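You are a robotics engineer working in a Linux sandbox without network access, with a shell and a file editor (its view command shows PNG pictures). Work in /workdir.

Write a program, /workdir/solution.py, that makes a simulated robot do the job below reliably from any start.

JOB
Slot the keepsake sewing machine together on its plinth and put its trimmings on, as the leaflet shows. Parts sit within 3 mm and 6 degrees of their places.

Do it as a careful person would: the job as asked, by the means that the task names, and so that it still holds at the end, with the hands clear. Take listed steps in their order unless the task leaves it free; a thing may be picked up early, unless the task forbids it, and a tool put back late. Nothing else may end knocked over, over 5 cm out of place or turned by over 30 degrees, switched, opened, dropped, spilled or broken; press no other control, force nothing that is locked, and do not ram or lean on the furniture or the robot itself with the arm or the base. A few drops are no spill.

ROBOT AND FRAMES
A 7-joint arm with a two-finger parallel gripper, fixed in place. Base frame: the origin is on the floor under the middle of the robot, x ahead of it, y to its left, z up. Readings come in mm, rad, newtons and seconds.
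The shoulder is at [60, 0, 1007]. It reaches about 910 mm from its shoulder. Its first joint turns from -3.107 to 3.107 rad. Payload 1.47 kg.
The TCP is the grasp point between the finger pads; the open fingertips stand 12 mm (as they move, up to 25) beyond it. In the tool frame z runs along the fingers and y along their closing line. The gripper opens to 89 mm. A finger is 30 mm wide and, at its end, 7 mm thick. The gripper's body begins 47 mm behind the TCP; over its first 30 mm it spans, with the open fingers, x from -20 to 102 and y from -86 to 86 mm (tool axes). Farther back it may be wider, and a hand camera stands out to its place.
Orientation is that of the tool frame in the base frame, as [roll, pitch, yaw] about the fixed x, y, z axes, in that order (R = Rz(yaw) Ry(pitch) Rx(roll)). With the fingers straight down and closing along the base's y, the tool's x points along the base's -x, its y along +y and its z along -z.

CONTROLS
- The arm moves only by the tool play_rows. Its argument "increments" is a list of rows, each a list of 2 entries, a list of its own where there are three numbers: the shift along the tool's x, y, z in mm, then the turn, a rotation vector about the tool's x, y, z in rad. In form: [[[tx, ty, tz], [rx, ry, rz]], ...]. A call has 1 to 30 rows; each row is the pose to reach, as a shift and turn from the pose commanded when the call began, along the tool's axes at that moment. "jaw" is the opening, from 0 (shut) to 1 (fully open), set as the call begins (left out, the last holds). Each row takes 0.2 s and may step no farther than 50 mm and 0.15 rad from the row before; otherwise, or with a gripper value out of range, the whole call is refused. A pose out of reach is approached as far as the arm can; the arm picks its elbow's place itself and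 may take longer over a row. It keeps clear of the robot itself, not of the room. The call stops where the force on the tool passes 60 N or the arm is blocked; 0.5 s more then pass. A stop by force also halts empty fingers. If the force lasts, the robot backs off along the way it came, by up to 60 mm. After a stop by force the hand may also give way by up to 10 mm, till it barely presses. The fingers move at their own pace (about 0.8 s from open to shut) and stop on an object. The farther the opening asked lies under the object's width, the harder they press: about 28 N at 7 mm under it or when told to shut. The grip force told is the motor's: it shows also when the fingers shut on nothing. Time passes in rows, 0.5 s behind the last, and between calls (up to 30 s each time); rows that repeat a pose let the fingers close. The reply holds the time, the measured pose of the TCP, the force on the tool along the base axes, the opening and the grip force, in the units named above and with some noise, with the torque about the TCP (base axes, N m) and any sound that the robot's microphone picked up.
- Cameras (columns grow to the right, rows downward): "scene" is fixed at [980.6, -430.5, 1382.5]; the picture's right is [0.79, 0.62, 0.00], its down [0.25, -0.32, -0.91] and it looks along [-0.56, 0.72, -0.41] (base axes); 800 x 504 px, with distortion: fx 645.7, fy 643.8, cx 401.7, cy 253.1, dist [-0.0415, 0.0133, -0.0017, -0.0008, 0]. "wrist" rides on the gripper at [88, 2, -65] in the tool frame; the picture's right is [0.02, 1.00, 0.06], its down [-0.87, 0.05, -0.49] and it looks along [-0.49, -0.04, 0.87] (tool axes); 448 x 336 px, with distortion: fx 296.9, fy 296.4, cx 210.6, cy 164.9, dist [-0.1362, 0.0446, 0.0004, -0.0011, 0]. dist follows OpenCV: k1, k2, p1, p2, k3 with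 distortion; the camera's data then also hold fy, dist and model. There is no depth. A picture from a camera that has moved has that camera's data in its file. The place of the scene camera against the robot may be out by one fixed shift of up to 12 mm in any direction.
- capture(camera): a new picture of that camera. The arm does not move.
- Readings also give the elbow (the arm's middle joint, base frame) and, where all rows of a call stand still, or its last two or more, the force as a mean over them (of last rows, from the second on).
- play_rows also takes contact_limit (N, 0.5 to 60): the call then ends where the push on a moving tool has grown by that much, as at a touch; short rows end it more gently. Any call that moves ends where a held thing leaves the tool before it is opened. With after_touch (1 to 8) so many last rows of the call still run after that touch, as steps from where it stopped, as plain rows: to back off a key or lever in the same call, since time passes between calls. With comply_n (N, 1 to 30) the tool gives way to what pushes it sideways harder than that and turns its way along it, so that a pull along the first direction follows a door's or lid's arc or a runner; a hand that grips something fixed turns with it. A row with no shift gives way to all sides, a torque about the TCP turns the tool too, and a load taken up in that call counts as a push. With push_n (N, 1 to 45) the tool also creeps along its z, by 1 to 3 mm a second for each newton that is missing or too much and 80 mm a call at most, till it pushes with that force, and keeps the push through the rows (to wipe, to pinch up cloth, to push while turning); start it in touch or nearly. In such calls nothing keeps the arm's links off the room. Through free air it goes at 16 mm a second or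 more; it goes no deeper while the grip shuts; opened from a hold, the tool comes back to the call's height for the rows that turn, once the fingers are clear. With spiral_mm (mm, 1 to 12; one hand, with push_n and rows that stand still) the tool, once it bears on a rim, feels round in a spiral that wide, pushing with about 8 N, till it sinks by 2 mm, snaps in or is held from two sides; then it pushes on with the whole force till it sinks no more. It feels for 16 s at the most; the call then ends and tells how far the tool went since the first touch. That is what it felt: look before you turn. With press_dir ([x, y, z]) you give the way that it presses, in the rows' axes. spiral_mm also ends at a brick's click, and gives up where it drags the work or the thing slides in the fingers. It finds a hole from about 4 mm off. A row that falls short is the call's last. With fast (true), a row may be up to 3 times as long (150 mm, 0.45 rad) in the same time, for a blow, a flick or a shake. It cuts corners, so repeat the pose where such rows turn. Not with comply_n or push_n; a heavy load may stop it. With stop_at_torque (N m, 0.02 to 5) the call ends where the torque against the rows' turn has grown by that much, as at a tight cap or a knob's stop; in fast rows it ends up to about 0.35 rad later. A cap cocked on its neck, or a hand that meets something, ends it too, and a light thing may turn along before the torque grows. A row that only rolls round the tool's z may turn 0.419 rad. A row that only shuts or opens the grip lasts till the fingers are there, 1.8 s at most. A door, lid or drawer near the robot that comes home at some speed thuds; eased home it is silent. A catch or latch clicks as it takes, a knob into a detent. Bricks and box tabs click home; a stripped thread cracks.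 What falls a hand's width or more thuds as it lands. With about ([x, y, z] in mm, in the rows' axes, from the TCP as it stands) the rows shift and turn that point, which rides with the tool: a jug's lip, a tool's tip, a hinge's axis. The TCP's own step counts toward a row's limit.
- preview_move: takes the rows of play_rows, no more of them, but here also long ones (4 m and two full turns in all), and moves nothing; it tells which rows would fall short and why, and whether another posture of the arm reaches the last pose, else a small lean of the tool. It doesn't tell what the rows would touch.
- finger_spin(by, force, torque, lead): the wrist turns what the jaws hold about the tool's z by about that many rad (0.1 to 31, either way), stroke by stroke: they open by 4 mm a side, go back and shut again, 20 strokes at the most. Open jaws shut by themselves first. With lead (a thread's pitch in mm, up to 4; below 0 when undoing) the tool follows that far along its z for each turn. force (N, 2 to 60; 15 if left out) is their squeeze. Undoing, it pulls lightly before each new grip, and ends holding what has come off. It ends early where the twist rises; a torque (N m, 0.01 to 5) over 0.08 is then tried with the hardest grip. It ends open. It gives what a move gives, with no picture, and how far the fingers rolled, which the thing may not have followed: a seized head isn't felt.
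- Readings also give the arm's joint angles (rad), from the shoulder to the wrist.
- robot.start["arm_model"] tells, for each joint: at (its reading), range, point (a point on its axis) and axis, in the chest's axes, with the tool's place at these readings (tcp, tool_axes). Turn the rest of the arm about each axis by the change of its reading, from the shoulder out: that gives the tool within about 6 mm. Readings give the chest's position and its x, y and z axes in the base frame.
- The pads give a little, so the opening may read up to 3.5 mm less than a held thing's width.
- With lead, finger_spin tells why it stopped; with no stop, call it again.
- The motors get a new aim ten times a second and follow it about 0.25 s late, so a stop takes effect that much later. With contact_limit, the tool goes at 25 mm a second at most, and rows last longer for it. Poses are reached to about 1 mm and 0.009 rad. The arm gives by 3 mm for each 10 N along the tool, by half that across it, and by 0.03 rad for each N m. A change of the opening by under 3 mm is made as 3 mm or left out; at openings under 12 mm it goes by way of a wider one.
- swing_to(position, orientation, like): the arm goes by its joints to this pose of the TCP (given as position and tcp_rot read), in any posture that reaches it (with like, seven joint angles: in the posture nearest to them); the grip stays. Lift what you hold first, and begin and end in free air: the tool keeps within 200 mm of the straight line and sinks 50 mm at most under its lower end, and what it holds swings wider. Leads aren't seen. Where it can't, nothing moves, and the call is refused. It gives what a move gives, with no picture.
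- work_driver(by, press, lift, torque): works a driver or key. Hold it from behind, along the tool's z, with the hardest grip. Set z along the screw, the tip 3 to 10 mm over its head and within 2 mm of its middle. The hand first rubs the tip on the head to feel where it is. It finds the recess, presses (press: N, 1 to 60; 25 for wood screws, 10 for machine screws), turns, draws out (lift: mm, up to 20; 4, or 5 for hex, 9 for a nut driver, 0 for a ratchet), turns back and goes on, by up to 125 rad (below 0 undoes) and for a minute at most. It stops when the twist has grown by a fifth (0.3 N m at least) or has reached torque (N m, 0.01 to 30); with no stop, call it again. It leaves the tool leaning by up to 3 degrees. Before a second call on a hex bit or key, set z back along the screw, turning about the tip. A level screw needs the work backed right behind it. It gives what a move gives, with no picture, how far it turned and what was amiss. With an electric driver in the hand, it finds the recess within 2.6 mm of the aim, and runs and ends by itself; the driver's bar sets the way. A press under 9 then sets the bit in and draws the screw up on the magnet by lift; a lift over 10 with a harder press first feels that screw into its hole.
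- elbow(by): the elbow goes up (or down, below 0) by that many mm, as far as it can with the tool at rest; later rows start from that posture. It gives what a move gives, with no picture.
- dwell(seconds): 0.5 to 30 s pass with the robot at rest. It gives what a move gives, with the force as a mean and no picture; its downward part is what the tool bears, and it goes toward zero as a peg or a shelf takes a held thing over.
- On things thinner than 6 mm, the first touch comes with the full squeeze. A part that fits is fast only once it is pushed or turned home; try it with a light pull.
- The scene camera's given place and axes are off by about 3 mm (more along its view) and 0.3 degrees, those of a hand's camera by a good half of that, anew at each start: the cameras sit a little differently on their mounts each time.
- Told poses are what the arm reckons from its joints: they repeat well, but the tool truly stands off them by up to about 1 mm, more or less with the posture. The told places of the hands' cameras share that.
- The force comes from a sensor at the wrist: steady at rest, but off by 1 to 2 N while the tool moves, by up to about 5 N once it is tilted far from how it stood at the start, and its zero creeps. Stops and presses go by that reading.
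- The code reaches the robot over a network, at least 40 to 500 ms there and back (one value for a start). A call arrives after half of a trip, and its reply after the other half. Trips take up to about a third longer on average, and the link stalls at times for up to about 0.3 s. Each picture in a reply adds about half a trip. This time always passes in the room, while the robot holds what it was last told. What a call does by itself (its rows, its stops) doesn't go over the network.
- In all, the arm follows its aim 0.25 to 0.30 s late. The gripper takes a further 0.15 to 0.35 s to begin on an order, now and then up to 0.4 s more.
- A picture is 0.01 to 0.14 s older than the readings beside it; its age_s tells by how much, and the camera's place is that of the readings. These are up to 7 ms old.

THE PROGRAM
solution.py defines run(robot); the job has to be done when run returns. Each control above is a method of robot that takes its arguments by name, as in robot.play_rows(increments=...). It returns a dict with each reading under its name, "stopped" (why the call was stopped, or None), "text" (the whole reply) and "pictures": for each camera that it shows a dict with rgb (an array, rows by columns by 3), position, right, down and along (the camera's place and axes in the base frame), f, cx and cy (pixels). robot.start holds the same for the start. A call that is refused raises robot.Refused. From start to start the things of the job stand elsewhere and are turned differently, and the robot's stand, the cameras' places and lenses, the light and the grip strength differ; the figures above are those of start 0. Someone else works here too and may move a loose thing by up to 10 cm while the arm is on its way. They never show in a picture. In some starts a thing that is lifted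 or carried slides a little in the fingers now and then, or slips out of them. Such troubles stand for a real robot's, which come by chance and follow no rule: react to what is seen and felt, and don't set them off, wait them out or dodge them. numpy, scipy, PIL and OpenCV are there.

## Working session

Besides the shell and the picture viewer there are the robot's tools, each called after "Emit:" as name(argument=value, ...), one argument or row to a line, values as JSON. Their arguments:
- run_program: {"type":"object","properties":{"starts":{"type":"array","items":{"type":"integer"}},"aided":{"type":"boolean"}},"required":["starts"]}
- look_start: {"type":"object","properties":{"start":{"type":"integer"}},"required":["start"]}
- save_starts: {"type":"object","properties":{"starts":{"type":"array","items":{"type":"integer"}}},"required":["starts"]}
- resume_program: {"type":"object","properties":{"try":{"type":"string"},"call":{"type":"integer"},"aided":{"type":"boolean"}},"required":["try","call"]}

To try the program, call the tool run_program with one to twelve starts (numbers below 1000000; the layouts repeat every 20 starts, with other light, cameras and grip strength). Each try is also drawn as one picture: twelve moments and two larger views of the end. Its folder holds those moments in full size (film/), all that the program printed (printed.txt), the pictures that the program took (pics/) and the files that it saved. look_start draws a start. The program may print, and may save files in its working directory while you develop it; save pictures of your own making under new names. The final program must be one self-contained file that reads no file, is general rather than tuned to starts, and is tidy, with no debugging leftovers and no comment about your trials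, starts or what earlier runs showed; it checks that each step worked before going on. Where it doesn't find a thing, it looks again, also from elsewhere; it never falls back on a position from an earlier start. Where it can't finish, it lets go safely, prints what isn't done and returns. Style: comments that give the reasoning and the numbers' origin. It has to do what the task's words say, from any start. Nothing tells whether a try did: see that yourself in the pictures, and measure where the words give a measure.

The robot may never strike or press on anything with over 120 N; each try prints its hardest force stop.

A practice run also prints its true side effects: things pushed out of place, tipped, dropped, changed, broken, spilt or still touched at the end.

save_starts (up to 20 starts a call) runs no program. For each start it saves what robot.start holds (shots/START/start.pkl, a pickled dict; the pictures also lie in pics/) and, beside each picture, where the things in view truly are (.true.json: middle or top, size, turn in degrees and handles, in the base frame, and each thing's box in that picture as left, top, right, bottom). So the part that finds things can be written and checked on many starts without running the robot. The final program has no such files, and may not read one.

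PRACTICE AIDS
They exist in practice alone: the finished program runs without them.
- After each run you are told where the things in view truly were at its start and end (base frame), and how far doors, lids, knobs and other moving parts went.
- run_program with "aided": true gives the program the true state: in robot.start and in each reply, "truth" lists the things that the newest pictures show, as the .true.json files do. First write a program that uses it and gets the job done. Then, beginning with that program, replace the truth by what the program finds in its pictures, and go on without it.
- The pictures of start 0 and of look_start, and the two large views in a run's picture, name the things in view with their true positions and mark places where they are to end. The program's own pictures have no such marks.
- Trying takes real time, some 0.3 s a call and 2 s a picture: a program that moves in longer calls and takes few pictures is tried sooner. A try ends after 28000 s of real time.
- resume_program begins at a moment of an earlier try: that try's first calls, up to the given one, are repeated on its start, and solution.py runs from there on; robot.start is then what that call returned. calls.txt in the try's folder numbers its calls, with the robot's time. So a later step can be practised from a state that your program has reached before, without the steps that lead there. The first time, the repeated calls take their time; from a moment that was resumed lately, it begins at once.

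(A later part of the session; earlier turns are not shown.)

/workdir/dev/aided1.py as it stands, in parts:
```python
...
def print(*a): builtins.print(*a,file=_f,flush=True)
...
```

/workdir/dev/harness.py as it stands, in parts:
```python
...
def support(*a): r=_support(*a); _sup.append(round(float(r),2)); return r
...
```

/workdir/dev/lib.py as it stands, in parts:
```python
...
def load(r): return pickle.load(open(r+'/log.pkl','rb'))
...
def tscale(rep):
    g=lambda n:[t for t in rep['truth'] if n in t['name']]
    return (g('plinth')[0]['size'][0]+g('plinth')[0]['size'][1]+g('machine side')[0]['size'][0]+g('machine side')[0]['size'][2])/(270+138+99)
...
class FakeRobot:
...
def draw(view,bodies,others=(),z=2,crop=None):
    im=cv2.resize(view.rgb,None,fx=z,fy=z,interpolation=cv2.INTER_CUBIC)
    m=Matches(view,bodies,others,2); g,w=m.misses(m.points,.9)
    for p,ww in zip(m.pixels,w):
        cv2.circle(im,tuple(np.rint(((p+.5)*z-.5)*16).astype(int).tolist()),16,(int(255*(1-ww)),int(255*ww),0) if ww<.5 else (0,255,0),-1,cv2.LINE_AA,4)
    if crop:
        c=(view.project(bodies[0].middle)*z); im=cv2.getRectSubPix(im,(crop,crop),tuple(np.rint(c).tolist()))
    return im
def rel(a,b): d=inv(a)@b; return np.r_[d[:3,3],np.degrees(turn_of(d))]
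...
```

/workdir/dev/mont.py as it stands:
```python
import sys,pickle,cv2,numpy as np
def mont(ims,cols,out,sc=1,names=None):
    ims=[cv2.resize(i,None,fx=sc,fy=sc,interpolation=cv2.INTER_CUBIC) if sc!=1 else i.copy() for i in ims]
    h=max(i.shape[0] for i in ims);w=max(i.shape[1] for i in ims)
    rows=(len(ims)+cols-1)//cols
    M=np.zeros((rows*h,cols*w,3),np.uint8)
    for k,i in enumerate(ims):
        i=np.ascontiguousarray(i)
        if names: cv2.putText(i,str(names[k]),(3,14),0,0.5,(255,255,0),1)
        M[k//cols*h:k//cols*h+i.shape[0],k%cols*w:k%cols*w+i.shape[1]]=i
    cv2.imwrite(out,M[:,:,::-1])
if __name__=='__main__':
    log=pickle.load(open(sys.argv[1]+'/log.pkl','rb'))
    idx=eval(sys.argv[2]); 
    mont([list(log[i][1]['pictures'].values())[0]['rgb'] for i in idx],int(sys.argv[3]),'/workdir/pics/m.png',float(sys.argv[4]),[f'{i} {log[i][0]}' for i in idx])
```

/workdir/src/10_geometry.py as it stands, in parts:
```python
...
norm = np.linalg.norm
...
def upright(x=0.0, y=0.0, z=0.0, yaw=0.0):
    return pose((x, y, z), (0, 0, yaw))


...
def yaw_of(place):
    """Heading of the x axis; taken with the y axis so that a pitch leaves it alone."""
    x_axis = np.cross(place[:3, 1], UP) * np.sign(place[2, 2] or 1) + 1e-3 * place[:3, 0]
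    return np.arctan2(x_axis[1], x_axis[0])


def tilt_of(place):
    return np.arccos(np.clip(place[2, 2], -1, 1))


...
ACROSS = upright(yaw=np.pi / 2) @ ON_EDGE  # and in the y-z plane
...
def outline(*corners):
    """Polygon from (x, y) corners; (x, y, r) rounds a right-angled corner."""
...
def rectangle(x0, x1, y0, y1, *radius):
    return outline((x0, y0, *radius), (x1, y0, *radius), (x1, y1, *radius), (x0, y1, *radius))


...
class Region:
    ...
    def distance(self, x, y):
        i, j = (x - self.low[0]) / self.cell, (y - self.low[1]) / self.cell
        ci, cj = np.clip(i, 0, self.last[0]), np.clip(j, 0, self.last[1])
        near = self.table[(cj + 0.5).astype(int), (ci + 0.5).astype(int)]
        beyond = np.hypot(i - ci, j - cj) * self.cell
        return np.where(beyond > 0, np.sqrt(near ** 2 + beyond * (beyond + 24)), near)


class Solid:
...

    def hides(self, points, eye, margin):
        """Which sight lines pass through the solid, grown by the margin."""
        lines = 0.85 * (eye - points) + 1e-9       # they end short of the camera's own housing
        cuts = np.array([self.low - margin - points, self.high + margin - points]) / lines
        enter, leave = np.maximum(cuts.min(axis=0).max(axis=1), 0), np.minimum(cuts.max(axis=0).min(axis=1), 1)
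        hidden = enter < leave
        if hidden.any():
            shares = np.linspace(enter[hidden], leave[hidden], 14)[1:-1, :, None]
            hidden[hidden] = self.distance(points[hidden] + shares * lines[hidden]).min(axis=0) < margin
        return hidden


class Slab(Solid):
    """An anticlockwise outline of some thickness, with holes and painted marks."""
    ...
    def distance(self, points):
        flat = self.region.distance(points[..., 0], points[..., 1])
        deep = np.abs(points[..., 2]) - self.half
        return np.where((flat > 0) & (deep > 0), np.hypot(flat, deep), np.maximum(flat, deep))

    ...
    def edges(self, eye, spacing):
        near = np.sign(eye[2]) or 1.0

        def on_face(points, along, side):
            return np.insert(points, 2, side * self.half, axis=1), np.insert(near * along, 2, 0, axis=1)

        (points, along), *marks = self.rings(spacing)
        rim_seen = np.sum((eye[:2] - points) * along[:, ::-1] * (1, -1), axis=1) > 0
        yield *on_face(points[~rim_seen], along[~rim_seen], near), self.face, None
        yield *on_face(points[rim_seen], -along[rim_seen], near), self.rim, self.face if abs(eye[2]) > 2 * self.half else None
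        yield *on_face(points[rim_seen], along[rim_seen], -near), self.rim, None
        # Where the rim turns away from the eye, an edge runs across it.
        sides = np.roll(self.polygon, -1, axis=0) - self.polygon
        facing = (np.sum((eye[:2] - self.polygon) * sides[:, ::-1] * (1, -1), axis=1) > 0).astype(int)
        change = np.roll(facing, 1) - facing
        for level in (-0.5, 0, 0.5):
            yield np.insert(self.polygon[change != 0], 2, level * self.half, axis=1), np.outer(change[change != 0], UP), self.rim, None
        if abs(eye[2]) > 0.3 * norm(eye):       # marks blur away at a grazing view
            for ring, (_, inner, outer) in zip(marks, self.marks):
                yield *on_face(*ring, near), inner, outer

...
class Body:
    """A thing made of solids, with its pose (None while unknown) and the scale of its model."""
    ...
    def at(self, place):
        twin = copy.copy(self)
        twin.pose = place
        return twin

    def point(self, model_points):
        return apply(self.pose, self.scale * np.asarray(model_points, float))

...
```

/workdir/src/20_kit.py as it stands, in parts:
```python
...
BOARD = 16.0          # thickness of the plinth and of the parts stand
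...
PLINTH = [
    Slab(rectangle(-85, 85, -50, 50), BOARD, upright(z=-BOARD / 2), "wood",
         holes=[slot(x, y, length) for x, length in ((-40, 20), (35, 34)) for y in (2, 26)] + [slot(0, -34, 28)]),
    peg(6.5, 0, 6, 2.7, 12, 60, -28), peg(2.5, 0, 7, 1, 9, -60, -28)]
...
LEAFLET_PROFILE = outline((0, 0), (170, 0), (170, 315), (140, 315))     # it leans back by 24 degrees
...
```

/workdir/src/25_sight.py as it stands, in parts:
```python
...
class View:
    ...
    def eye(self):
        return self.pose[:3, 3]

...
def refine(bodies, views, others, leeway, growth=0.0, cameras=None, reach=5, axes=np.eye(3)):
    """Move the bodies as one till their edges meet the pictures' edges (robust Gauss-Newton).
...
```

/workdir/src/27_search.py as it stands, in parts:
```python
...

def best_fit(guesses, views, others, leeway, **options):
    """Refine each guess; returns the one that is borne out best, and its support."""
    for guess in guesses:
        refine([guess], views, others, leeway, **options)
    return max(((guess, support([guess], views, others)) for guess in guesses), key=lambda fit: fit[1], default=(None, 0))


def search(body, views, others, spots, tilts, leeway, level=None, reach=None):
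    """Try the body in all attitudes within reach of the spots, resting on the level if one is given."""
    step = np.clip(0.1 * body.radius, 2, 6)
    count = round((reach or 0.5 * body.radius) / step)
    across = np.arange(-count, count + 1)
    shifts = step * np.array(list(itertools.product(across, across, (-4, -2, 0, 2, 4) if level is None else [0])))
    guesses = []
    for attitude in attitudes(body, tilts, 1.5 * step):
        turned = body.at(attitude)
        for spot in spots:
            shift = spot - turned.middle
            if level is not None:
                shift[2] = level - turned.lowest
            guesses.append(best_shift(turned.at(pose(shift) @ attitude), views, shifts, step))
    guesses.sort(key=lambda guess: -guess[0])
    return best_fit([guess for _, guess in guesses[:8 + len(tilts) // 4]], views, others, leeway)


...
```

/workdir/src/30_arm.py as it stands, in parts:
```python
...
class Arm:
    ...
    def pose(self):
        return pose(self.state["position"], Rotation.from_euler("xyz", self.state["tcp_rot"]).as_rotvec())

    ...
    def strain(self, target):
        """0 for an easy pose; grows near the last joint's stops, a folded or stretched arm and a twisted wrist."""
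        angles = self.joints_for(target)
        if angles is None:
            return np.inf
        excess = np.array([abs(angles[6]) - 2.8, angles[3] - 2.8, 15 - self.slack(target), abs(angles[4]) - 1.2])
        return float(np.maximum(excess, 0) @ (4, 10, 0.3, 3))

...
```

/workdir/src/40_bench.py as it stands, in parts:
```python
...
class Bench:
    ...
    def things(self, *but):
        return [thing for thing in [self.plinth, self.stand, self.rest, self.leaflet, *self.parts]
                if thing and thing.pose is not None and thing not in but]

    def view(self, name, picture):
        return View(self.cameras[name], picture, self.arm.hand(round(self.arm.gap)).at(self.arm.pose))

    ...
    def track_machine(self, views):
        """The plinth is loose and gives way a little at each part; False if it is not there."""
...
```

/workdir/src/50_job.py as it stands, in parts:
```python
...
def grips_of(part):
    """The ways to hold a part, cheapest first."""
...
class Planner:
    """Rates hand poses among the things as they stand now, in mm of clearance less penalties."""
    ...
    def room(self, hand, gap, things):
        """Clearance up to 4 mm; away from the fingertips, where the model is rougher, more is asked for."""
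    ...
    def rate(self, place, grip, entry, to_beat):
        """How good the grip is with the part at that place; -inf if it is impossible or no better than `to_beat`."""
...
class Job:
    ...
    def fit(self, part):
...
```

```bash
cd /workdir/runs && cut -c1-170 012_start30/dbg.txt | head -150
```

```text
  [e0 p11] survey level 739.7 scale 0.971 [0.71, 0.37, 0.42, 0.38, 0.43, 0.4, 0.0, 0.0, 0.0, 0.0, 0.0, 0.44, 0.56, 0.46, 0.51, 0.33, 0.58, 0.38] 
      plinth err[ 0.4  0.3 -1.7] t0/0 
      parts stand err[ 0.4  1.5 -2. ] t0/0 
      rest err[-20.5 287.2  -1. ] t0/0 
      side err[ 0.4  1.  -1.7] t0/0 
      side err[ 0.4  1.  -1.6] t0/0 
      head plate err[ 0.4  1.6 -1.7] t0/0 
      hand wheel err[-0.5  1.5 -1.6] t0/0 
      spool deck err[ 0.7  0.1 -1.7] t0/0 
      yellow spool err[ 2.1  0.9 -1.7] t0/0 
      purple spool err[ 0.3  0.1 -1.7] t0/0 
      thimble err[ 0.7  0.5 -1.1] t0/0 
      pincushion err[ 1.4  1.4 -1. ] t0/0 
      heart sign err[ 0.4  0.2 -2.2] t0/0 (93s)
== side t=74 real=93 [ 0.9  0.   0.   1.9 -0.   1.3  1.8]
  [e1 p11] transfer side -> plinth cost 0.0 w4 open14 lean 0.00 room 4.0
  [e3 p13] track side True 0.48 err[-0.2  0.9 -0.5] t0/0
  [e2 p13] pick gap 4.0 (9s)
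  [e4 p15] check_hold  [0.23, 0.23] [-0.5  0.1  0.2 -0.4] err[ 0.3  1.2 -0.4] t0/0
  [e5 p15] track_machine True 0.65 [-1.4  0.7 -0.   0. ] err[-1.1  1.  -1.7] t0/0
  [e6 p16] check_hold  [0.27, 0.29] [ 5.1  0.  -1.1  2.8] err[-0.4  1.  -0.7] t0/0
  [e7 p16] track_machine True 0.64 [-0.1  0.   0.   0. ] err[-1.2  1.  -1.7] t0/0
     feel 4 True left 0.7 [0.1, 0.0, 0.6]
     feel 12 False left 0.8 [-2.3, -0.9, 9.6]
  [e9 p17] track_machine True 0.69 [ 0.8  0.2  0.  -0.1] err[ 0.6  0.2 -1.7] t0/0
  [e8 p17] sits True 0.25 [ 0.   0.   0.8 -0.2  0.2  0.1] err[-0.4  0.3 -1.4] t0/0
== side t=108 real=126 [ 0.6  0.4 -0.1  1.8  0.   1.   1.1]
  [e10 p17] transfer side -> plinth cost 0.0 w4 open14 lean 0.00 room 4.0
  [e12 p19] track side True 0.44 err[ 0.1  0.6 -0.8] t0/0
  [e11 p19] pick gap 4.0 (10s)
  [e13 p21] check_hold  [0.23, 0.23] [-0.6  0.1  3.   0.1] err[-0.1  0.9 -0.8] t0/0
  [e14 p21] track_machine True 0.52 [0.8 0.1 0.  0. ] err[ 1.4  0.3 -1.7] t0/0
  [e15 p22] check_hold  [0.31, 0.31] [-0.3  0.1  0.1 -0.4] err[ 0.3  1.  -1. ] t0/0
  [e16 p22] track_machine True 0.5 [-0.5  0.2  0.   0.1] err[ 0.9  0.6 -1.7] t0/0
     feel 4 True left 0.4 [0.0, 0.1, 0.5]
     feel 12 False left 0.4 [-2.9, -1.3, 8.6]
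  [e18 p23] track_machine True 0.51 [-0.1  0.5  0.  -0.2] err[-0.2  1.1 -1.7] t0/0
  [e17 p23] sits True 0.27 [-0.1 -0.1  0.7 -0.2  0.1  0. ] err[-0.3  0.6 -1.4] t0/0
== head plate t=144 real=162 [ 0.6  0.3 -0.   1.9  0.   0.9  1.1]
  [e19 p23] transfer head plate -> plinth cost 0.6 w4 open14 lean 0.00 room 4.0
  [e21 p25] track head plate True 0.53 err[ 0.5  1.1 -0.9] t0/0
  [e20 p25] pick gap 4.0 (11s)
  [e22 p27] check_hold  [0.41, 0.42] [ 0.3  0.1 -0.8 -0. ] err[-0.1  0.4 -1.6] t0/0
  [e23 p27] track_machine True 0.58 [ 0.8 -0.6  0.  -0.1] err[ 0.5  0.5 -1.7] t0/0
  [e24 p28] check_hold  [0.42, 0.48] [ 3.5  0.1 -6.2 -9.8] err[ 0.8  0.7 -1.9] t0/0
  [e25 p28] track_machine True 0.58 [-0.1 -0.1  0.  -0. ] err[ 0.4  0.4 -1.7] t0/0
     feel 4 False left -0.0 [-0.4, 0.1, 3.5]
     feel 12 False left -0.3 [-1.1, 0.0, 10.7]
  SETBACK the arm fell short
     ! elbow ['out of reach, approached as far as the arm can: row 1'] None z=1024
  [e26 p33] track_machine True 0.37 [-0.   0.4 -0.  -0. ] err[ 0.4  0.8 -1.7] t0/0
  [e27 p33] track parts stand True 0.41 err[ 0.3  1.  -2.3] t0/0
  [e28 p33] track rest True 0.41 err[-19.1 284.3  -0.9] t0/0
  [e29 p33] track head plate True 0.54 err[ 0.9  1.  -1. ] t0/0
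  [e30 p33] track hand wheel True 0.29 err[-0.5  1.3 -1.6] t0/0
  [e31 p33] track spool deck True 0.57 err[ 0.1  0.1 -1.9] t0/0
  [e32 p33] track yellow spool True 0.54 err[ 2.   1.1 -1.7] t0/0
  [e33 p33] track purple spool True 0.52 err[ 0.2  0.1 -2. ] t0/0
  [e34 p33] track thimble True 0.36 err[ 0.4  0.8 -1.5] t0/0
  [e35 p33] track pincushion True 0.52 err[ 1.1  1.2 -0.8] t0/0
  [e36 p33] track heart sign True 0.46 err[ 0.1  0.4 -2.2] t0/0
  [e37 p33] transfer head plate -> plinth cost 0.6 w4 open14 lean 0.00 room 4.0
  [e39 p35] track head plate True 0.59 err[ 0.9  0.6 -0.8] t0/0
  [e38 p35] pick gap 4.0 (12s)
  [e40 p37] check_hold  [0.38, 0.42] [ 0.8 -0.  -0.8  0.1] err[ 0.   0.1 -1.3] t0/0
  [e41 p37] track_machine True 0.56 [ 0.4 -0.9  0.  -0. ] err[ 0.8 -0.1 -1.6] t0/0
  [e42 p38] check_hold  [0.42, 0.48] [  2.4   0.1  -3.2 -10.5] err[-0.2  0.7 -1.5] t0/0
  [e43 p38] track_machine True 0.58 [ 0. -0.  0.  0.] err[ 0.8 -0.1 -1.6] t0/0
     feel 4 True left 0.0 [-0.1, 0.2, 0.7]
     feel 12 False left 0.0 [-1.2, 0.2, 7.9]
  [e45 p39] track_machine True 0.58 [ 0.2 -0.1  0.  -0.1] err[ 0.  -0.2 -1.6] t0/0
  [e44 p39] sits True 0.43 [-0.   0.   0.2 -0.  -0.1  0. ] err[ 0.4  0.2 -0.9] t0/0
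== hand wheel t=242 real=259 [ 0.6  0.2  0.1  1.9 -0.   1.  -0.4]
  [e46 p39] transfer hand wheel -> plinth cost 0.6 w4 open14 lean 0.00 room 4.0
  [e48 p41] track hand wheel True 0.47 err[ 0.2  0.7 -0.8] t0/0
  [e47 p41] pick gap 4.0 (10s)
  [e49 p43] check_hold  [0.33, 0.36] [ 0.9 -0.1 -0.3  1.9] err[ 0.3  0.1 -0.5] t0/0
  [e50 p43] track_machine True 0.54 [-0.4  0.4  0.   0. ] err[-0.4  0.2 -1.6] t0/0
  [e51 p44] check_hold  [0.26, 0.3] [  1.2   0.1  -2.2 -11.9] err[ 0.3 -0.2 -1.1] t0/0
  [e52 p44] track_machine True 0.55 [ 0. -0.  0. -0.] err[-0.3  0.1 -1.6] t0/0
     feel 4 True left 0.4 [-0.2, 0.1, 0.7]
     feel 12 False left 0.1 [0.1, -0.1, 7.0]
  [e54 p45] track_machine True 0.51 [-0.2  0.1  0.   0.1] err[ 0.5  0.2 -1.5] t0/0
  [e53 p45] sits True 0.38 [-0.   0.   0.4 -0.  -0.   0. ] err[ 0.1 -0.1 -1.7] t0/0
== spool deck t=279 real=302 [ 0.5  0.4  0.   1.7 -0.   1.  -0.6]
  [e55 p45] transfer spool deck -> plinth cost 0.0 w33 open43 lean 0.00 room 4.0
  [e57 p47] track spool deck True 0.67 err[ 0.5 -0.2 -0.9] t0/0
  [e56 p47] pick gap 32.4 (9s)
  [e58 p49] check_hold  [0.51, 0.53] [-0.3 -0.   0.6  0.2] err[ 0.3 -0.1 -0.3] t0/0
  [e59 p49] track_machine True 0.56 [ 0.   0.1  0.  -0. ] err[ 0.5  0.3 -1.5] t0/0
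  [e60 p50] check_hold  [0.54, 0.6] [-0.9  0.   1.3 -0.3] err[-0.1  0.  -0.3] t0/0
  [e61 p50] track_machine True 0.56 [0. 0. 0. 0.] err[ 0.6  0.4 -1.5] t0/0
     feel 4 True left 3.4 [0.0, 0.1, -0.2]
  [e62 p52] check_hold  [0.52, 0.54] [0.2 0.1 0.1 0.6] err[-0.3 -0.1 -0.8] t0/0
  [e63 p52] track_machine True 0.55 [-0.1 -0.1  0.  -0.1] err[ 0.4  0.3 -1.5] t0/0
     feel 4 True left 0.7 [0.1, 0.2, 0.5]
     feel 12 False left 0.6 [-0.6, 0.5, 8.0]
  SETBACK the arm fell short
  [e64 p57] track_machine True 0.43 [0.6 0.5 0.  0.1] err[ 1.   0.7 -1.5] t0/0
  [e65 p57] track parts stand True 0.45 err[ 0.4  1.  -2.2] t0/0
  [e66 p57] track rest True 0.41 err[-18.6 284.1  -0.8] t0/0
  [e67 p57] track spool deck True 0.53 err[ 0.5  0.4 -1. ] t0/0
  [e68 p57] track yellow spool True 0.47 err[ 2.   1.1 -1.8] t0/0
  [e69 p57] track purple spool True 0.5 err[ 0.3 -0.1 -2.1] t0/0
  [e70 p57] track thimble True 0.29 err[ 0.3  0.8 -1.5] t0/0
  [e71 p57] track pincushion True 0.5 err[ 1.4  1.3 -0.7] t0/0
  [e72 p57] track heart sign True 0.47 err[ 0.1  0.3 -2.2] t0/0
  [e73 p57] transfer spool deck -> plinth cost 0.0 w33 open43 lean 0.00 room 4.0
  [e75 p59] track spool deck True 0.6 err[ 0.2  0.2 -0.6] t0/0
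  [e74 p59] pick gap 32.8 (12s)
  [e76 p61] check_hold  [0.53, 0.56] [-0.2  0.1 -0.3  0.5] err[ 0.3  0.2 -1.2] t0/0
  [e77 p61] track_machine True 0.55 [-0.1 -1.   0.  -0. ] err[ 1.  -0.2 -1.5] t0/0
  [e78 p62] check_hold  [0.55, 0.62] [-0.4  0.1 -0.2  0.5] err[ 0.1  0.6 -1.2] t0/0
  [e79 p62] track_machine True 0.55 [-0.1  0.1  0.   0. ] err[ 0.9 -0.2 -1.5] t0/0
     feel 4 False left 0.4 [-0.4, 0.2, 3.3]
     feel 12 False left 0.5 [-1.6, 0.6, 9.9]
  SETBACK the arm fell short
     ! elbow ['out of reach, approached as far as the arm can: row 1'] None z=1023
  [e80 p67] track_machine True 0.43 [ 0.6  0.8 -0.   0. ] err[ 0.5  0.6 -1.5] t0/0
  [e81 p67] track parts stand True 0.45 err[ 0.5  0.9 -2.2] t0/0
  [e82 p67] track rest True 0.41 err[-18.4 284.1  -0.7] t0/0
  [e83 p67] track spool deck True 0.53 err[ 1.   0.2 -1.1] t0/0
  [e84 p67] track yellow spool True 0.47 err[ 2.2  1.1 -1.9] t0/0
  [e85 p67] track purple spool True 0.5 err[ 0.5 -0.1 -2.2] t0/0
  [e86 p67] track thimble True 0.28 err[ 0.6  0.8 -1.6] t0/0
  [e87 p67] track pincushion True 0.52 err[ 1.6  1.4 -0.7] t0/0
  [e88 p67] track heart sign True 0.46 err[ 0.3  0.1 -2.2] t0/0
  [e89 p67] transfer spool deck -> plinth cost 0.0 w33 open43 lean 0.00 room 4.0
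  [e91 p69] track spool deck True 0.58 err[ 0.4 -0.3 -0.8] t0/0
  [e90 p69] pick gap 32.8 (10s)
  [e92 p71] check_hold  [0.54, 0.55] [ 0.3  0.1 -0.3  0.5] err[-0.4  0.5 -0.7] t0/0
  [e93 p71] track_machine True 0.55 [-0.4 -0.5  0.  -0.2] err[ 0.1  0.1 -1.4] t0/0
  [e94 p72] check_hold  [0.62, 0.64] [ 0.2 -0.   0.1  0.5] err[-0.2 -0.2 -1. ] t0/0
  [e95 p72] track_machine True 0.55 [-0.2 -0.   0.   0.1] err[-0.   0.1 -1.4] t0/0
     feel 4 False left 0.6 [-0.6, 0.3, 3.3]
     feel 12 False left 0.5 [-1.7, 0.4, 11.8]
  SETBACK the arm fell short
     ! elbow ['out of reach, approached as far as the arm can: row 1'] None z=1023
  [e96 p77] track_machine True 0.43 [ 0.6  0.4 -0.   0.2] err[ 0.5  0.5 -1.4] t0/0
  [e97 p77] track parts stand True 0.45 err[ 0.5  0.9 -2.3] t0/0
  [e98 p77] track rest True 0.44 err[-18.5 283.7  -0.5] t0/0
  [e99 p77] track spool deck True 0.54 err[ 1.   1.2 -1.1] t0/0
  [e100 p77] track yellow spool True 0.47 err[ 2.3  0.8 -2. ] t0/0
  [e101 p77] track purple spool True 0.51 err[ 0.4 -0.3 -2.3] t0/0
  [e102 p77] track thimble True 0.3 err[ 0.5  0.6 -1.7] t0/0
  [e103 p77] track pincushion True 0.52 err[ 1.6  1.4 -0.7] t0/0
  [e104 p77] track heart sign True 0.47 err[ 0.1  0.2 -2.2] t0/0
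  [e105 p77] transfer spool deck -> plinth cost 0.0 w33 open43 lean 0.00 room 4.0
  [e107 p79] track spool deck True 0.6 err[ 0.6  1.  -0.7] t0/0
  [e106 p79] pick gap 32.8 (10s)
```

```bash
cd /workdir/runs && F='track (parts|rest|head|hand|spool|yel|pur|thim|pinc|heart)'; cut -c1-150 012_start27/dbg.txt | tail -n +15 | grep -Ev "$F" | head -48; echo; cut -c1-150 012_start22/dbg.txt | tail -n +15| grep -Ev "$F" | head -36
```

```text
      hand wheel err[-0.5  1.2 -1. ] t0/0 
      spool deck err[ 0.5  1.8 -1.5] t0/0 
      yellow spool err[-0.2  0.5 -1.5] t0/0 
      purple spool err[ 0.   0.4 -1.5] t0/0 
      thimble err[-0.2  1.  -1. ] t0/0 
      pincushion err[ 0.2  1.3 -0.9] t0/0 
      heart sign err[-0.1  1.1 -1.5] t0/0 (99s)
== side t=83 real=99 [ 0.8  0.2  0.2  1.6 -0.   1.4  1.9]
  [e1 p11] transfer side -> plinth cost 0.0 w4 open14 lean 0.00 room 4.0
  [e3 p13] track side True 0.44 err[-0.7  0.3 -0.3] t0/0
  [e2 p13] pick gap 4.1 (10s)
  [e4 p15] check_hold  [0.33, 0.33] [ 0.5  0.  -0.6  0.1] err[-0.3  1.1 -1.2] t0/0
  [e5 p15] track_machine True 0.61 [-0.7  1.   0.   0.1] err[-1.2  1.6 -1.6] t0/0
  [e6 p16] check_hold  [0.3, 0.31] [ 0.7 -0.  -3.1 -0.3] err[-1.   1.  -1.2] t0/0
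  [e7 p16] track_machine True 0.6 [-0.   0.1 -0.   0. ] err[-1.2  1.7 -1.6] t0/0
     feel 4 True left 8.6 [0.0, -0.3, 0.4]
  [e8 p18] check_hold  [0.25, 0.25] [ 0.1 -0.1 -0.5 -0.1] err[-0.9  0.7 -1.1] t0/0
  [e9 p18] track_machine True 0.59 [-0.   0.4  0.   0.1] err[-1.3  2.1 -1.6] t0/0
     feel 4 True left 9.3 [-0.5, 0.0, 0.0]
  [e10 p20] check_hold  [0.26, 0.27] [-0.1 -0.1 -0.6 -0.2] err[-0.8  0.9 -1. ] t0/0
  [e11 p20] track_machine True 0.6 [-0.1  0.4  0.   0. ] err[-1.3  2.5 -1.6] t0/0
     feel 4 True left 9.6 [-0.5, 0.0, 0.1]
  [e12 p22] check_hold  [0.27, 0.27] [-0.  -0.2 -0.4 -0.1] err[-0.3  0.3 -0.5] t0/0
  [e13 p22] track_machine True 0.57 [0.1 0.  0.  0. ] err[-1.2  2.5 -1.6] t0/0
     feel 4 True left 11.0 [0.0, -0.2, 0.8]
  [e14 p24] check_hold  [0.27, 0.28] [ 0.  -0.  -0.4 -0.1] err[-0.5  0.4 -1. ] t0/0
  [e15 p24] track_machine True 0.59 [-0.1 -0.4  0.   0. ] err[-1.3  1.1 -1.6] t0/0
     feel 4 True left 10.1 [-0.6, 0.0, 0.4]
  [e16 p26] check_hold  [0.3, 0.3] [ 0.  -0.1 -0.2 -0.1] err[-0.8  0.8 -0.5] t0/0
  [e17 p26] track_machine True 0.58 [0.6 0.5 0.  0.1] err[-1.7  1.7 -1.6] t0/0
     feel 4 True left 10.3 [-0.4, 0.0, 0.1]
  [e18 p28] check_hold  [0.3, 0.31] [-0.1  0.1 -0.7 -0.3] err[-0.4  0.7 -1.6] t0/0
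  [e19 p28] track_machine True 0.61 [-0.2 -0.2  0.   0.1] err[-2.   1.5 -1.6] t0/0
     feel 4 True left 8.7 [-0.5, -0.2, 0.3]
  [e20 p30] check_hold  [0.3, 0.3] [ 0.1 -0.1 -0.4 -0.3] err[-0.6  0.5 -0.6] t0/0
  [e21 p30] track_machine True 0.55 [-0.2 -0.2  0.   0.3] err[-1.1  2.3 -1.6] t0/0
     feel 4 True left 11.0 [-0.2, 0.1, 0.7]
  [e22 p32] check_hold  [0.26, 0.27] [-0.1  0.1 -0.7 -0.3] err[-0.2  0.3 -0.6] t0/0
  [e23 p32] track_machine True 0.59 [ 0.4 -0.1  0.   0. ] err[-0.8  1.2 -1.6] t0/0
  SETBACK the side does not go in
  [e24 p37] track_machine True 0.59 [ 0.5 -0.7  0.  -0.1] err[-0.3  0.5 -1.6] t0/0
  [e27 p37] track side True 0.25 err[-0.6  0.4  4.6] t0/1
  [e28 p37] track side True 0.42 err[-0.3  0.7 -0.6] t0/0
  [e37 p37] transfer side -> plinth cost 0.0 w4 open14 lean 0.01 room 4.0
  [e39 p39] track side True 0.43 err[ 0.1 -0.1  0.4] t1/1
  [e38 p39] pick gap 4.1 (10s)
  [e40 p41] check_hold  [0.32, 0.34] [-0.2  0.1  1.2  0.2] err[0.1 0.1 0.5] t0/1
  [e41 p41] track_machine True 0.76 [ 0.9 -0.7  0.  -0. ] err[ 0.6 -0.2 -1.6] t0/0

== side t=83 real=106 [ 1.   0.1  0.   1.8 -0.   1.3  1.8]
  [e1 p16] track_machine True 0.69 [-0.1  0.2  0.   0.1] err[-0.8  0.5 -1. ] t0/0
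  [e9 p19] hunt side [0.31, 0.43, 0.31] err[ 0.2  0.1 -0.1] t0/0 (266s)
  [e10 p19] transfer side -> plinth cost 0.0 w4 open14 lean 0.00 room 4.0
  [e12 p21] track side True 0.49 err[-0.2  0.4 -0.2] t0/0
  [e11 p21] pick gap 3.5 (23s)
  [e13 p23] check_hold  [0.42, 0.43] [ 0.2 -0.1 -0.3  0.1] err[-0.1  0.2 -0.2] t0/0
  [e14 p23] track_machine True 0.65 [-0.8  1.1  0.  -0. ] err[-1.6  1.5 -1. ] t0/0
  [e15 p24] check_hold  [0.44, 0.48] [ 0.7 -0.  -3.4 -0.5] err[-0.  -0.2 -0.8] t0/0
  [e16 p24] track_machine True 0.63 [-0.  -0.2  0.  -0. ] err[-1.6  1.4 -1. ] t0/0
     feel 4 True left 9.5 [0.1, -0.3, -0.4]
  [e17 p26] check_hold  [0.42, 0.44] [ 0.3  0.  -0.7  0. ] err[ 0.  -0.1 -0.6] t0/0
  [e18 p26] track_machine True 0.63 [-0.1  0.   0.  -0. ] err[-1.7  1.4 -1. ] t0/0
     feel 4 True left 8.3 [1.3, -0.4, 0.0]
  [e19 p28] check_hold  [0.41, 0.42] [ 0.6  0.  -0.7  0.1] err[-0.5  0.  -0.8] t0/0
  [e20 p28] track_machine True 0.65 [ 0.1 -0.4 -0.  -0. ] err[-0.6  1.  -1. ] t0/0
     feel 4 True left 7.5 [0.3, 0.0, -0.5]
     feel 12 False left -0.0 [-1.9, -0.7, 7.4]
  [e22 p29] track_machine True 0.64 [ 0.3 -0.  -0.  -0. ] err[-1.3  1.  -1. ] t0/0
  [e21 p29] sits True 0.41 [ 0.1  0.1 -0.1 -0.4  0.4 -0. ] err[-1.6  0.5 -0.4] t0/1
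== side t=237 real=457 [ 0.9  0.4 -0.1  1.9  0.   0.9  1.4]
  [e23 p34] track_machine True 0.43 [ 1.2 -0.6  0.  -0.1] err[-0.1  0.4 -1. ] t0/0
  [e30 p37] hunt side [0.3, 0.41, 0.16] err[-0.4  0.2  0.3] t1/1 (302s)
  [e31 p37] transfer side -> plinth None
  [e32 p37] transfer side -> parts stand None
  [e33 p37] transfer side -> table None
  [e34 p37] transfer side -> table None (13s)
  SETBACK no grip reaches the side
  [e35 p42] track_machine True 0.45 [-0.  -0.2  0.  -0. ] err[-0.1  0.2 -0.9] t0/0
  [e37 p42] track side True 0.31 err[-0.3 -0.2  0.8] t1/1
  [e43 p42] transfer side -> plinth None
  [e44 p42] transfer side -> parts stand None
  [e45 p42] transfer side -> table None
  [e46 p42] transfer side -> table None (10s)
  SETBACK no grip reaches the side
  [e47 p47] track_machine True 0.46 [-0.1 -0.1 -0.   0. ] err[-0.2  0.1 -0.9] t0/0
```

```bash
cd /workdir && head -15 runs/012_start22/dbg.txt | cut -c1-200; cat >> dev/lib.py <<'E'
def restore(r,e):
    """job as it was before event e of a harness run; V(n) gives view n"""
    r='/workdir/runs/'+r; log=load(r); ev=pickle.load(open(r+'/events.pkl','rb'))[e]
    job=Job(FakeRobot(log[0][1])); b=job.bench; b.level=ev['level']; job.held=ev['held']
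    for t,p in zip([b.plinth,b.stand,b.rest]+b.parts,ev['poses']): t.pose=p; t.scale=ev['scale']
    for n,f in ev['fix'].items(): b.cameras[n].fix=f
    if ev['leaflet']: b.leaflet=Body('leaflet',[Slab(LEAFLET_PROFILE,ev['leaflet'][1],ACROSS)],ev['leaflet'][0])
    b.machine+=[b.parts[i] for i in ev['built']]; b.arm.state=ev['state']
    def V(n):
        rep=log[n][1]; old=b.arm.state; b.arm.state=rep; k=list(rep['pictures'])[0]
        v=b.view(k,rep['pictures'][k]); v.rgb=rep['pictures'][k]['rgb']; v.rep=rep; b.arm.state=old; return v
    return job,b,V,ev,log
def show(ims,cols=3):
    h=max(i.shape[0] for i in ims); w=max(i.shape[1] for i in ims); ims=[cv2.copyMakeBorder(i,0,h-i.shape[0],0,w-i.shape[1],0) for i in ims]
    ims+=[ims[0]*0]*(-len(ims)%cols); cv2.imwrite('/workdir/pics/m.png',np.vstack([np.hstack(ims[k:k+cols]) for k in range(0,len(ims),cols)])[...,::-1])
E
cd dev; python - <<'E'
from lib import *
for r in (22,26,27,30):
    job,b,V,ev,log=restore('012_start%d'%r,1); print(r,b.plinth.scale,tscale({'truth':[t for _,x in log for t in x.get('truth',[])]}),rel(np.eye(4),b.cameras['wrist'].fix))
job,b,V,ev,log=restore('012_start22',31)
print(b.leaflet.pose,b.leaflet.high,b.stand.pose,{(tuple(t['centre']),tuple(t['size']),t['yaw']) for _,x in log for t in x.get('truth',[]) if 'keeps' in t['name']})
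show([draw(V(n),[b.stand],[],1) for n in (1,2,10)])
E
```

```text
  [e0 p11] survey level 732.7 scale 0.953 [0.6, 0.45, 0.07, 0.07, 0.07, 0.06, 0.0, 0.0, 0.0, 0.0, 0.0, 0.0, 0.44, 0.56, 0.43, 0.37, 0.46, 0.39] 
      plinth err[-0.7  0.3 -1. ] t0/0 
      parts stand err[306.   82.2   0.2] t0/0 
      rest err[ 297.  -246.7   -1.1] t0/0 
      side NONE 
      side NONE 
      head plate NONE 
      hand wheel NONE 
      spool deck err[-0.1 -0.3 -0.8] t0/0 
      yellow spool err[ 0.3 -0.2 -0.8] t0/0 
      purple spool err[-0.2 -0.1 -0.8] t0/0 
      thimble err[-0.6 -0.2 -0.3] t0/0 
      pincushion err[-0.2 -0.2 -0.2] t0/0 
      heart sign NONE (106s)
== side t=83 real=106 [ 1.   0.1  0.   1.8 -0.   1.3  1.8]
22 0.9527182608778321 0.9566074950690335 [-0.73  1.91  0.78 -0.01  0.17 -0.22]
26 0.9699086847512366 0.9704142011834319 [ 0.05  0.16  1.21  0.16  0.2  -0.18]
27 0.9573969368547192 0.9585798816568047 [-0.73 -1.24  2.96  0.05  0.05 -0.03]
30 0.9713442949235342 0.9704142011834319 [ 2.   -0.49  0.55 -0.1   0.02 -0.03]
[[  0.84   0.54   0.   459.68]
 [ -0.54   0.84   0.   500.09]
 [  0.     0.     1.   732.69]
 [  0.     0.     0.     1.  ]] [219. 170. 315.] [[ -0.55   0.84   0.   501.68]
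 [ -0.84  -0.55   0.01 563.91]
 [  0.01   0.     1.   749.23]
 [  0.     0.     0.     1.  ]] {((500.0, 562.0, 881.0), (433.0, 150.0, 296.0), -33.0)}
```

View /workdir/pics/m.png

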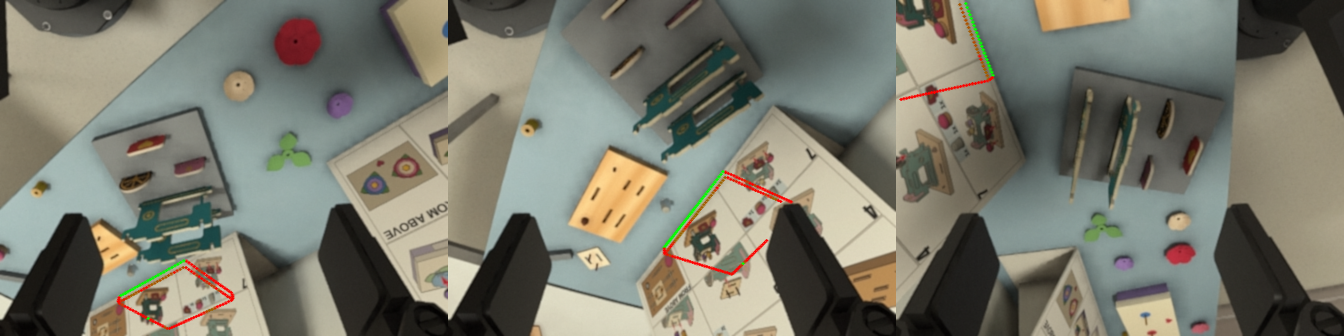

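```bash
cd /workdir/dev; python - <<'E' | sed 's/np.float64//g'
from lib import *
job,b,V,ev,log=restore('012_start22',31); p=b.parts[1]; P=Planner(b,p); print(p.pose)
for g in grips_of(p)[:2]: print(P.rate(p.pose,g,12,-9),P.room(p.pose@g.pose,14,P.others),b.arm.strain(p.pose@g.pose))
show([draw(V(n),[p],[],1) for n in (35,36,37)])
# plinth from hover views, z free or not
for r,es in (('012_start27',(5,7,9)),('012_start22',(14,16)),('012_start30',(5,7,14,16,23,25,50,52,59,61))):
  for e in es:
    job,b,V,ev,log=restore(r,e); vs=[V(n) for n in ev['args'][0]]; T=[t for t in vs[-1].rep['truth'] if 'plinth' in t['name']][0]; out=[]
    for lee in ((5,5,.02,0,0,.1),(5,5,2,0,0,.1),(5,5,2,.01,.01,.1)):
        tw=[x.at(x.pose) for x in b.machine]; refine(tw,vs,b.things(*b.machine),lee,reach=10); out.append(((tw[0].middle-T['centre'])@upright(yaw=yaw_of(b.arm.pose))[:3,:3]).round(1))
    print(r,e,*out,np.degrees(tilt_of(tw[0].pose)).round(2))
E
```

```text
[[  0.82   0.57   0.01 425.85]
 [ -0.57   0.82   0.01 401.55]
 [  0.    -0.01   1.   748.66]
 [  0.     0.     0.     1.  ]]
-inf 4 0.0
-inf 4 0.0
012_start27 5 [-2.   0.1 -1.6] [-2.   0.  -1.6] [-2.1  0.  -1.5] 0.55
012_start27 7 [-2.1  0.1 -1.6] [-2.1  0.  -1.7] [-2.2  0.  -1.6] 0.54
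012_start27 9 [-2.4  0.3 -1.6] [-2.4  0.3 -1.3] [-2.5  0.3 -1.3] 0.54
012_start22 14 [-2.2  0.4 -1. ] [-2.2  0.4 -0.7] [-2.3  0.4 -0.8] 0.55
012_start22 16 [-2.1  0.2 -1. ] [-2.1  0.2 -0.9] [-2.2  0.2 -0.9] 0.59
012_start30 5 [-1.4  0.4 -1.7] [-1.4  0.3 -1.9] [-1.7  0.3 -1.9] 0.89
012_start30 7 [-1.5  0.3 -1.7] [-1.5  0.4 -1.6] [-1.7  0.3 -1.7] 0.87
012_start30 14 [ 1.1  0.9 -1.7] [ 1.4  0.9 -0.8] [ 1.2  0.7 -1.2] 0.44
012_start30 16 [ 0.5  0.9 -1.7] [ 0.7  0.9 -0.6] [ 0.7  0.7 -1.5] 0.47
012_start30 23 [ 0.7 -0.2 -1.7] [ 1.  -0.2 -1. ] [ 1.  -0.1 -1.1] 0.06
012_start30 25 [ 0.5 -0.2 -1.7] [ 0.8 -0.1 -1. ] [ 0.8 -0.1 -1. ] 0.06
012_start30 50 [-0.   0.4 -1.6] [ 0.1  0.3 -1.3] [ 0.2  0.3 -1.5] 0.19
012_start30 52 [-0.   0.3 -1.6] [ 0.1  0.3 -1.4] [ 0.2  0.2 -1.5] 0.21
012_start30 59 [ 0.5 -0.3 -1.5] [ 0.6 -0.3 -1.3] [ 0.8 -0.4 -1.4] 0.23
012_start30 61 [ 0.6 -0.3 -1.5] [ 0.6 -0.3 -1.3] [ 0.8 -0.4 -1.4] 0.25
```

View /workdir/pics/m.png

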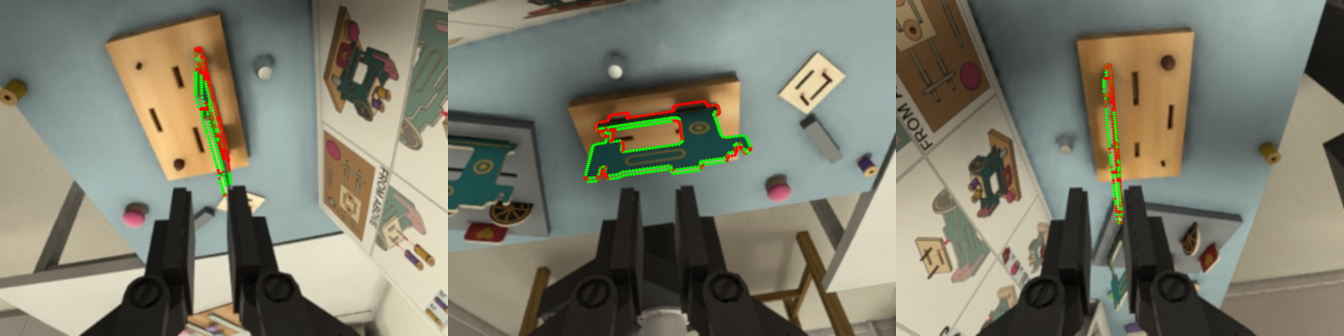

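```bash
cd /workdir/dev; python - <<'E' | sed 's/np.float64//g'
from lib import *
ims=[]
for r,e in (('012_start27',7),('012_start22',16)):
    job,b,V,ev,log=restore(r,e); vs=[V(n) for n in ev['args'][0]]; b.track_machine(vs); ims.append(draw(vs[-1],b.machine,b.things(*b.machine),3)[:,250:1050])
show(ims,2)
E
```

```text
(no output)
```

View /workdir/pics/m.png

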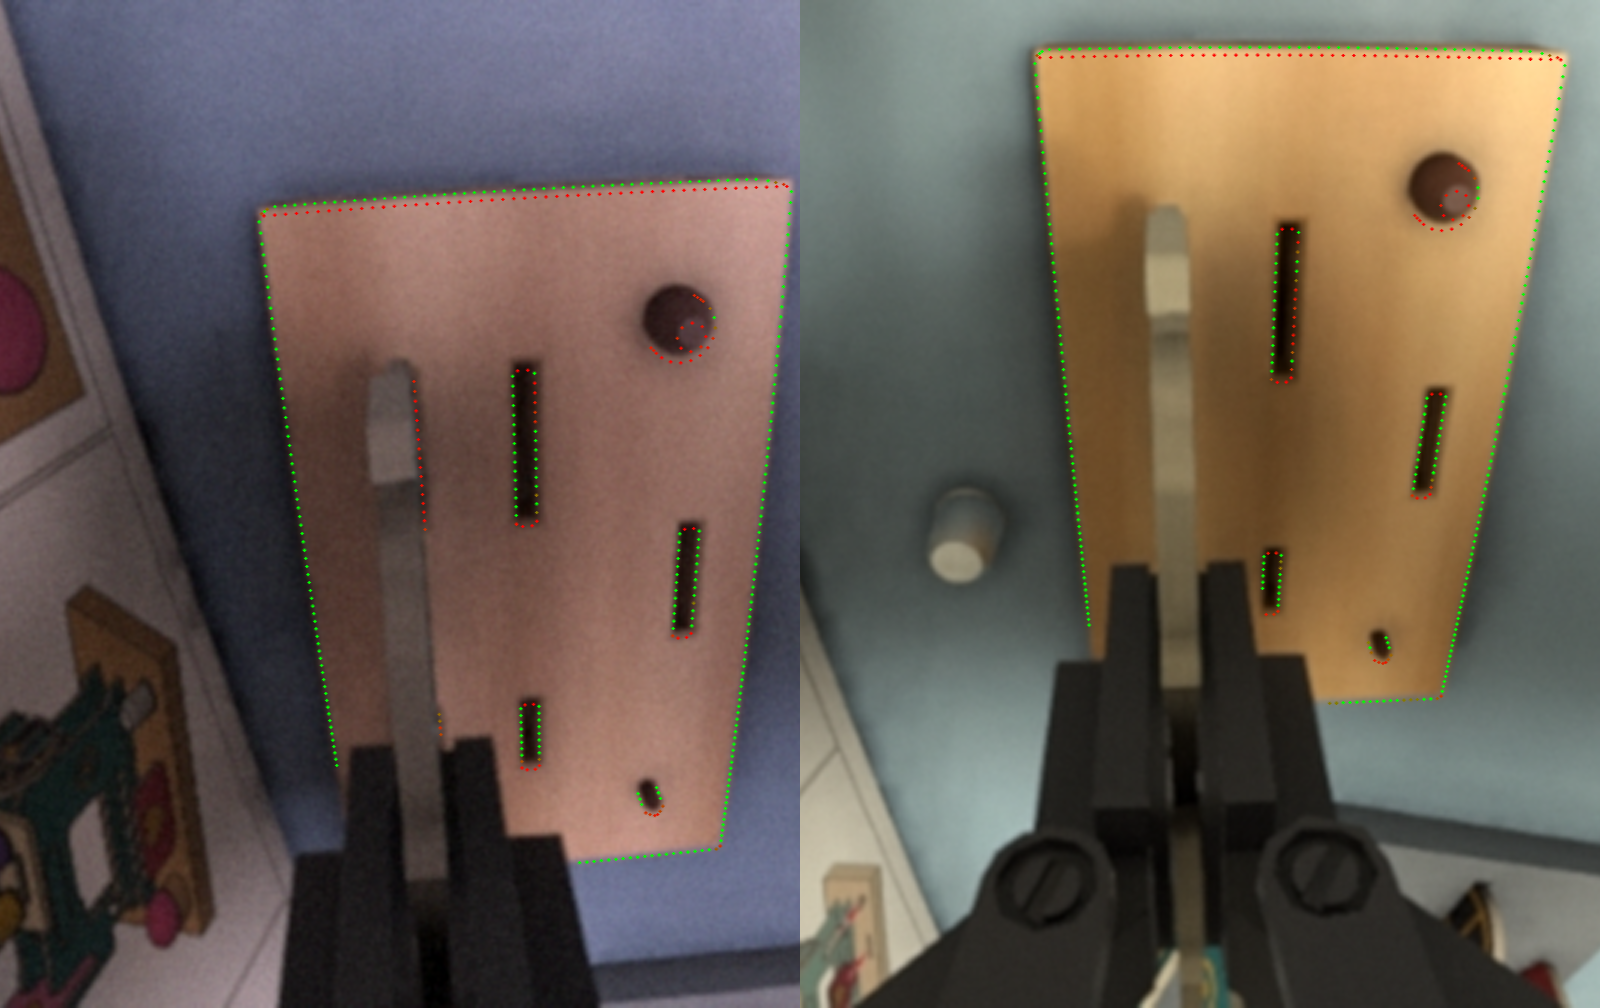

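```bash
cd /workdir && python - <<'E'
p='src/10_geometry.py'; s=open(p).read()
s=s.replace('''        rim_seen = np.sum((eye[:2] - points) * along[:, ::-1] * (1, -1), axis=1) > 0
''','''        # The two edges of a rim that looks narrower than the spacing blur into one.
        outward = np.sum((eye[:2] - points) * along[:, ::-1] * (1, -1), axis=1)
        rim_seen = outward / np.hypot(outward, eye[2]) > min(0.65 * spacing / self.half, 0.9)
''')
s=s.replace('''    def hides(self, points, eye, margin):
        hidden = np.zeros(len(points), bool)''','''    def overlap(self, others):
        """The share of this body's bulk that lies within other bodies."""
        points = self.point(list(itertools.product(*np.linspace(self.low, self.high, 11)[1:-1].T)))
        points = points[self.distance(points) < 0]
        near = [other for other in others if norm(other.middle - self.middle) < other.radius + self.radius]
        return np.any([other.distance(points) < 0 for other in near], axis=0).mean()

    def hides(self, points, eye, margin):
        hidden = np.zeros(len(points), bool)''')
open(p,'w').write(s)
p='src/27_search.py'; s=open(p).read()
s=s.replace('''    return max(((guess, support([guess], views, others)) for guess in guesses), key=lambda fit: fit[1], default=(None, 0))''','''    fits = [(guess, support([guess], views, others) * possible(guess, others)) for guess in guesses]
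    return max(fits, key=lambda fit: fit[1], default=(None, 0))''')
s=s.replace('''def best_fit(''','''def possible(body, others):
    """Things do not stand inside one another; a plate in the stand is a quarter within its outline."""
    return body.overlap(others) < 0.4


def best_fit(''')
s=s.replace('''    return best_fit([guess for _, guess in guesses[:8 + len(tilts) // 4]], views, others, leeway)''','''    best = itertools.islice((guess for _, guess in guesses if possible(guess, others)), 8 + len(tilts) // 4)
    return best_fit(list(best), views, others, leeway)''')
open(p,'w').write(s)
E
cd dev; cat > tm1.py <<'E'
from lib import *
MARKS=[Slab(rectangle(-85, 85, -50, 50), BOARD, upright(z=-BOARD / 2), None, marks=PLINTH[0].marks)]+PLINTH[1:]
for r in sys.argv[1:]:
  evs=pickle.load(open('/workdir/runs/'+r+'/events.pkl','rb'))
  es=[i for i,e in enumerate(evs) if e['tag']=='track_machine' and len(e['args'][0])==2 and e['held'] is not None]; seen=set(); 
  for e in es:
    k=len(evs[e]['built'])
    if k in seen: continue
    seen.add(k)
    job,b,V,ev,log=restore(r,e); vs=[V(n) for n in ev['args'][0]]; T=[t for t in vs[-1].rep['truth'] if 'plinth' in t['name']]; out=[]
    if not T: continue
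    R=upright(yaw=yaw_of(b.arm.pose))[:3,:3]
    for lee in ((5,5,.02,0,0,.1),(5,5,2,.01,.01,.1),(5,5,2,0,0,.1)):
        tw=[x.at(x.pose) for x in b.machine]; refine(tw,vs,b.things(*b.machine),lee,reach=10); out.append(((tw[0].middle-T[0]['centre'])@R).round(1))
        if lee[3]: out[-1]=np.degrees(tilt_of(tw[0].pose)).round(2)
    m=Body('m',MARKS,tw[0].pose,b.plinth.scale); refine([m],vs,b.things(b.plinth),(2,2,0,0,0,0),reach=5)
    print(r[-2:],e,k,*out,'marks',((m.middle-tw[0].middle)@R).round(1)[:2],round(support(tw,vs,b.things(*b.machine)),2))
E
(python tm1.py 012_start27 012_start22 012_start26 > /tmp/a.txt 2>&1 & python tm1.py 012_start30 > /tmp/b.txt 2>&1; wait); cat /tmp/a.txt /tmp/b.txt
```

```text
27 7 0 [-0.8  0.1 -1.6] 0.07 [-0.7  0.1 -1.4] marks [0.3 0. ] 0.75
27 75 1 [-0.   0.5 -1.6] 0.72 [-0.1  0.7 -2.6] marks [ 0.1 -0.2] 0.41
22 16 0 [-0.9  0.2 -1. ] 0.27 [-0.9  0.3 -0.7] marks [0.3 0.1] 0.79
26 7 0 [-2.1  0.6 -1.6] 0.1 [-1.9  0.7 -1. ] marks [0.6 0. ] 0.76
26 16 1 [ 0.1  1.5 -1.6] 0.23 [ 0.1  1.4 -0.9] marks [-1.6 -0.8] 0.34
26 82 2 [ 0.6  1.3 -1.5] 0.28 [ 0.8  1.4 -0.9] marks [1.5 0.3] 0.53
26 145 3 [ 0.5  2.2 -1.4] 0.27 [ 0.7  2.  -1. ] marks [ 1.3 -0.2] 0.52
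26 222 4 [-0.1  1.5 -1.3] 0.37 [-0.1  1.5 -1.1] marks [1.4 0. ] 0.51
26 231 5 [-1.7  0.2 -1.3] 0.19 [-1.5  0.2 -0.6] marks [ 0.6 -0. ] 0.51
30 7 0 [-0.3  0.3 -1.7] 0.37 [-0.3  0.4 -1.4] marks [0.3 0.1] 0.81
30 16 1 [ 0.8  0.9 -1.7] 0.53 [ 0.9  0.8 -0.6] marks [ 0.5 -0.2] 0.56
30 25 2 [ 0.5 -0.2 -1.7] 0.1 [ 0.9 -0.1 -1. ] marks [1.2 0.2] 0.59
30 52 3 [-0.   0.3 -1.6] 0.29 [ 0.1  0.3 -1.4] marks [ 1.5 -0.5] 0.56
30 61 4 [ 0.6 -0.3 -1.5] 0.29 [ 0.6 -0.3 -1.3] marks [ 1.3 -0.6] 0.56
30 120 5 [-0.7  0.4 -1.4] 0.35 [-0.8  0.5 -1.5] marks [ 1.2 -0.4] 0.47
30 144 6 [-0.7 -0.5 -1.4] 0.25 [-0.5 -0.5 -0.9] marks [ 0.6 -0.1] 0.48
30 153 7 [-1.   0.1 -1.4] 0.34 [-1.   0.1 -1.3] marks [1.1 0.4] 0.53
30 162 8 [-1.1 -0.3 -1.3] 0.17 [-0.7 -0.3 -0.8] marks [ 1.5 -0.2] 0.49
30 171 9 [-1.2  0.6 -1.2] 0.39 [-0.9  0.5 -0.9] marks [1.1 0.1] 0.49
```

```bash
cd /workdir/dev; python - <<'E' | sed 's/np.float64//g'
from lib import *
ims=[]
for r,e in (('012_start30',25),('012_start30',162)):
    job,b,V,ev,log=restore(r,e); vs=[V(n) for n in ev['args'][0]]; refine(b.machine,vs,b.things(*b.machine),(5,5,2,0,0,.1),reach=10); ims.append(draw(vs[-1],b.machine,b.things(*b.machine),3)[150:800])
show(ims,1)
E
```

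```text
(no output)
```

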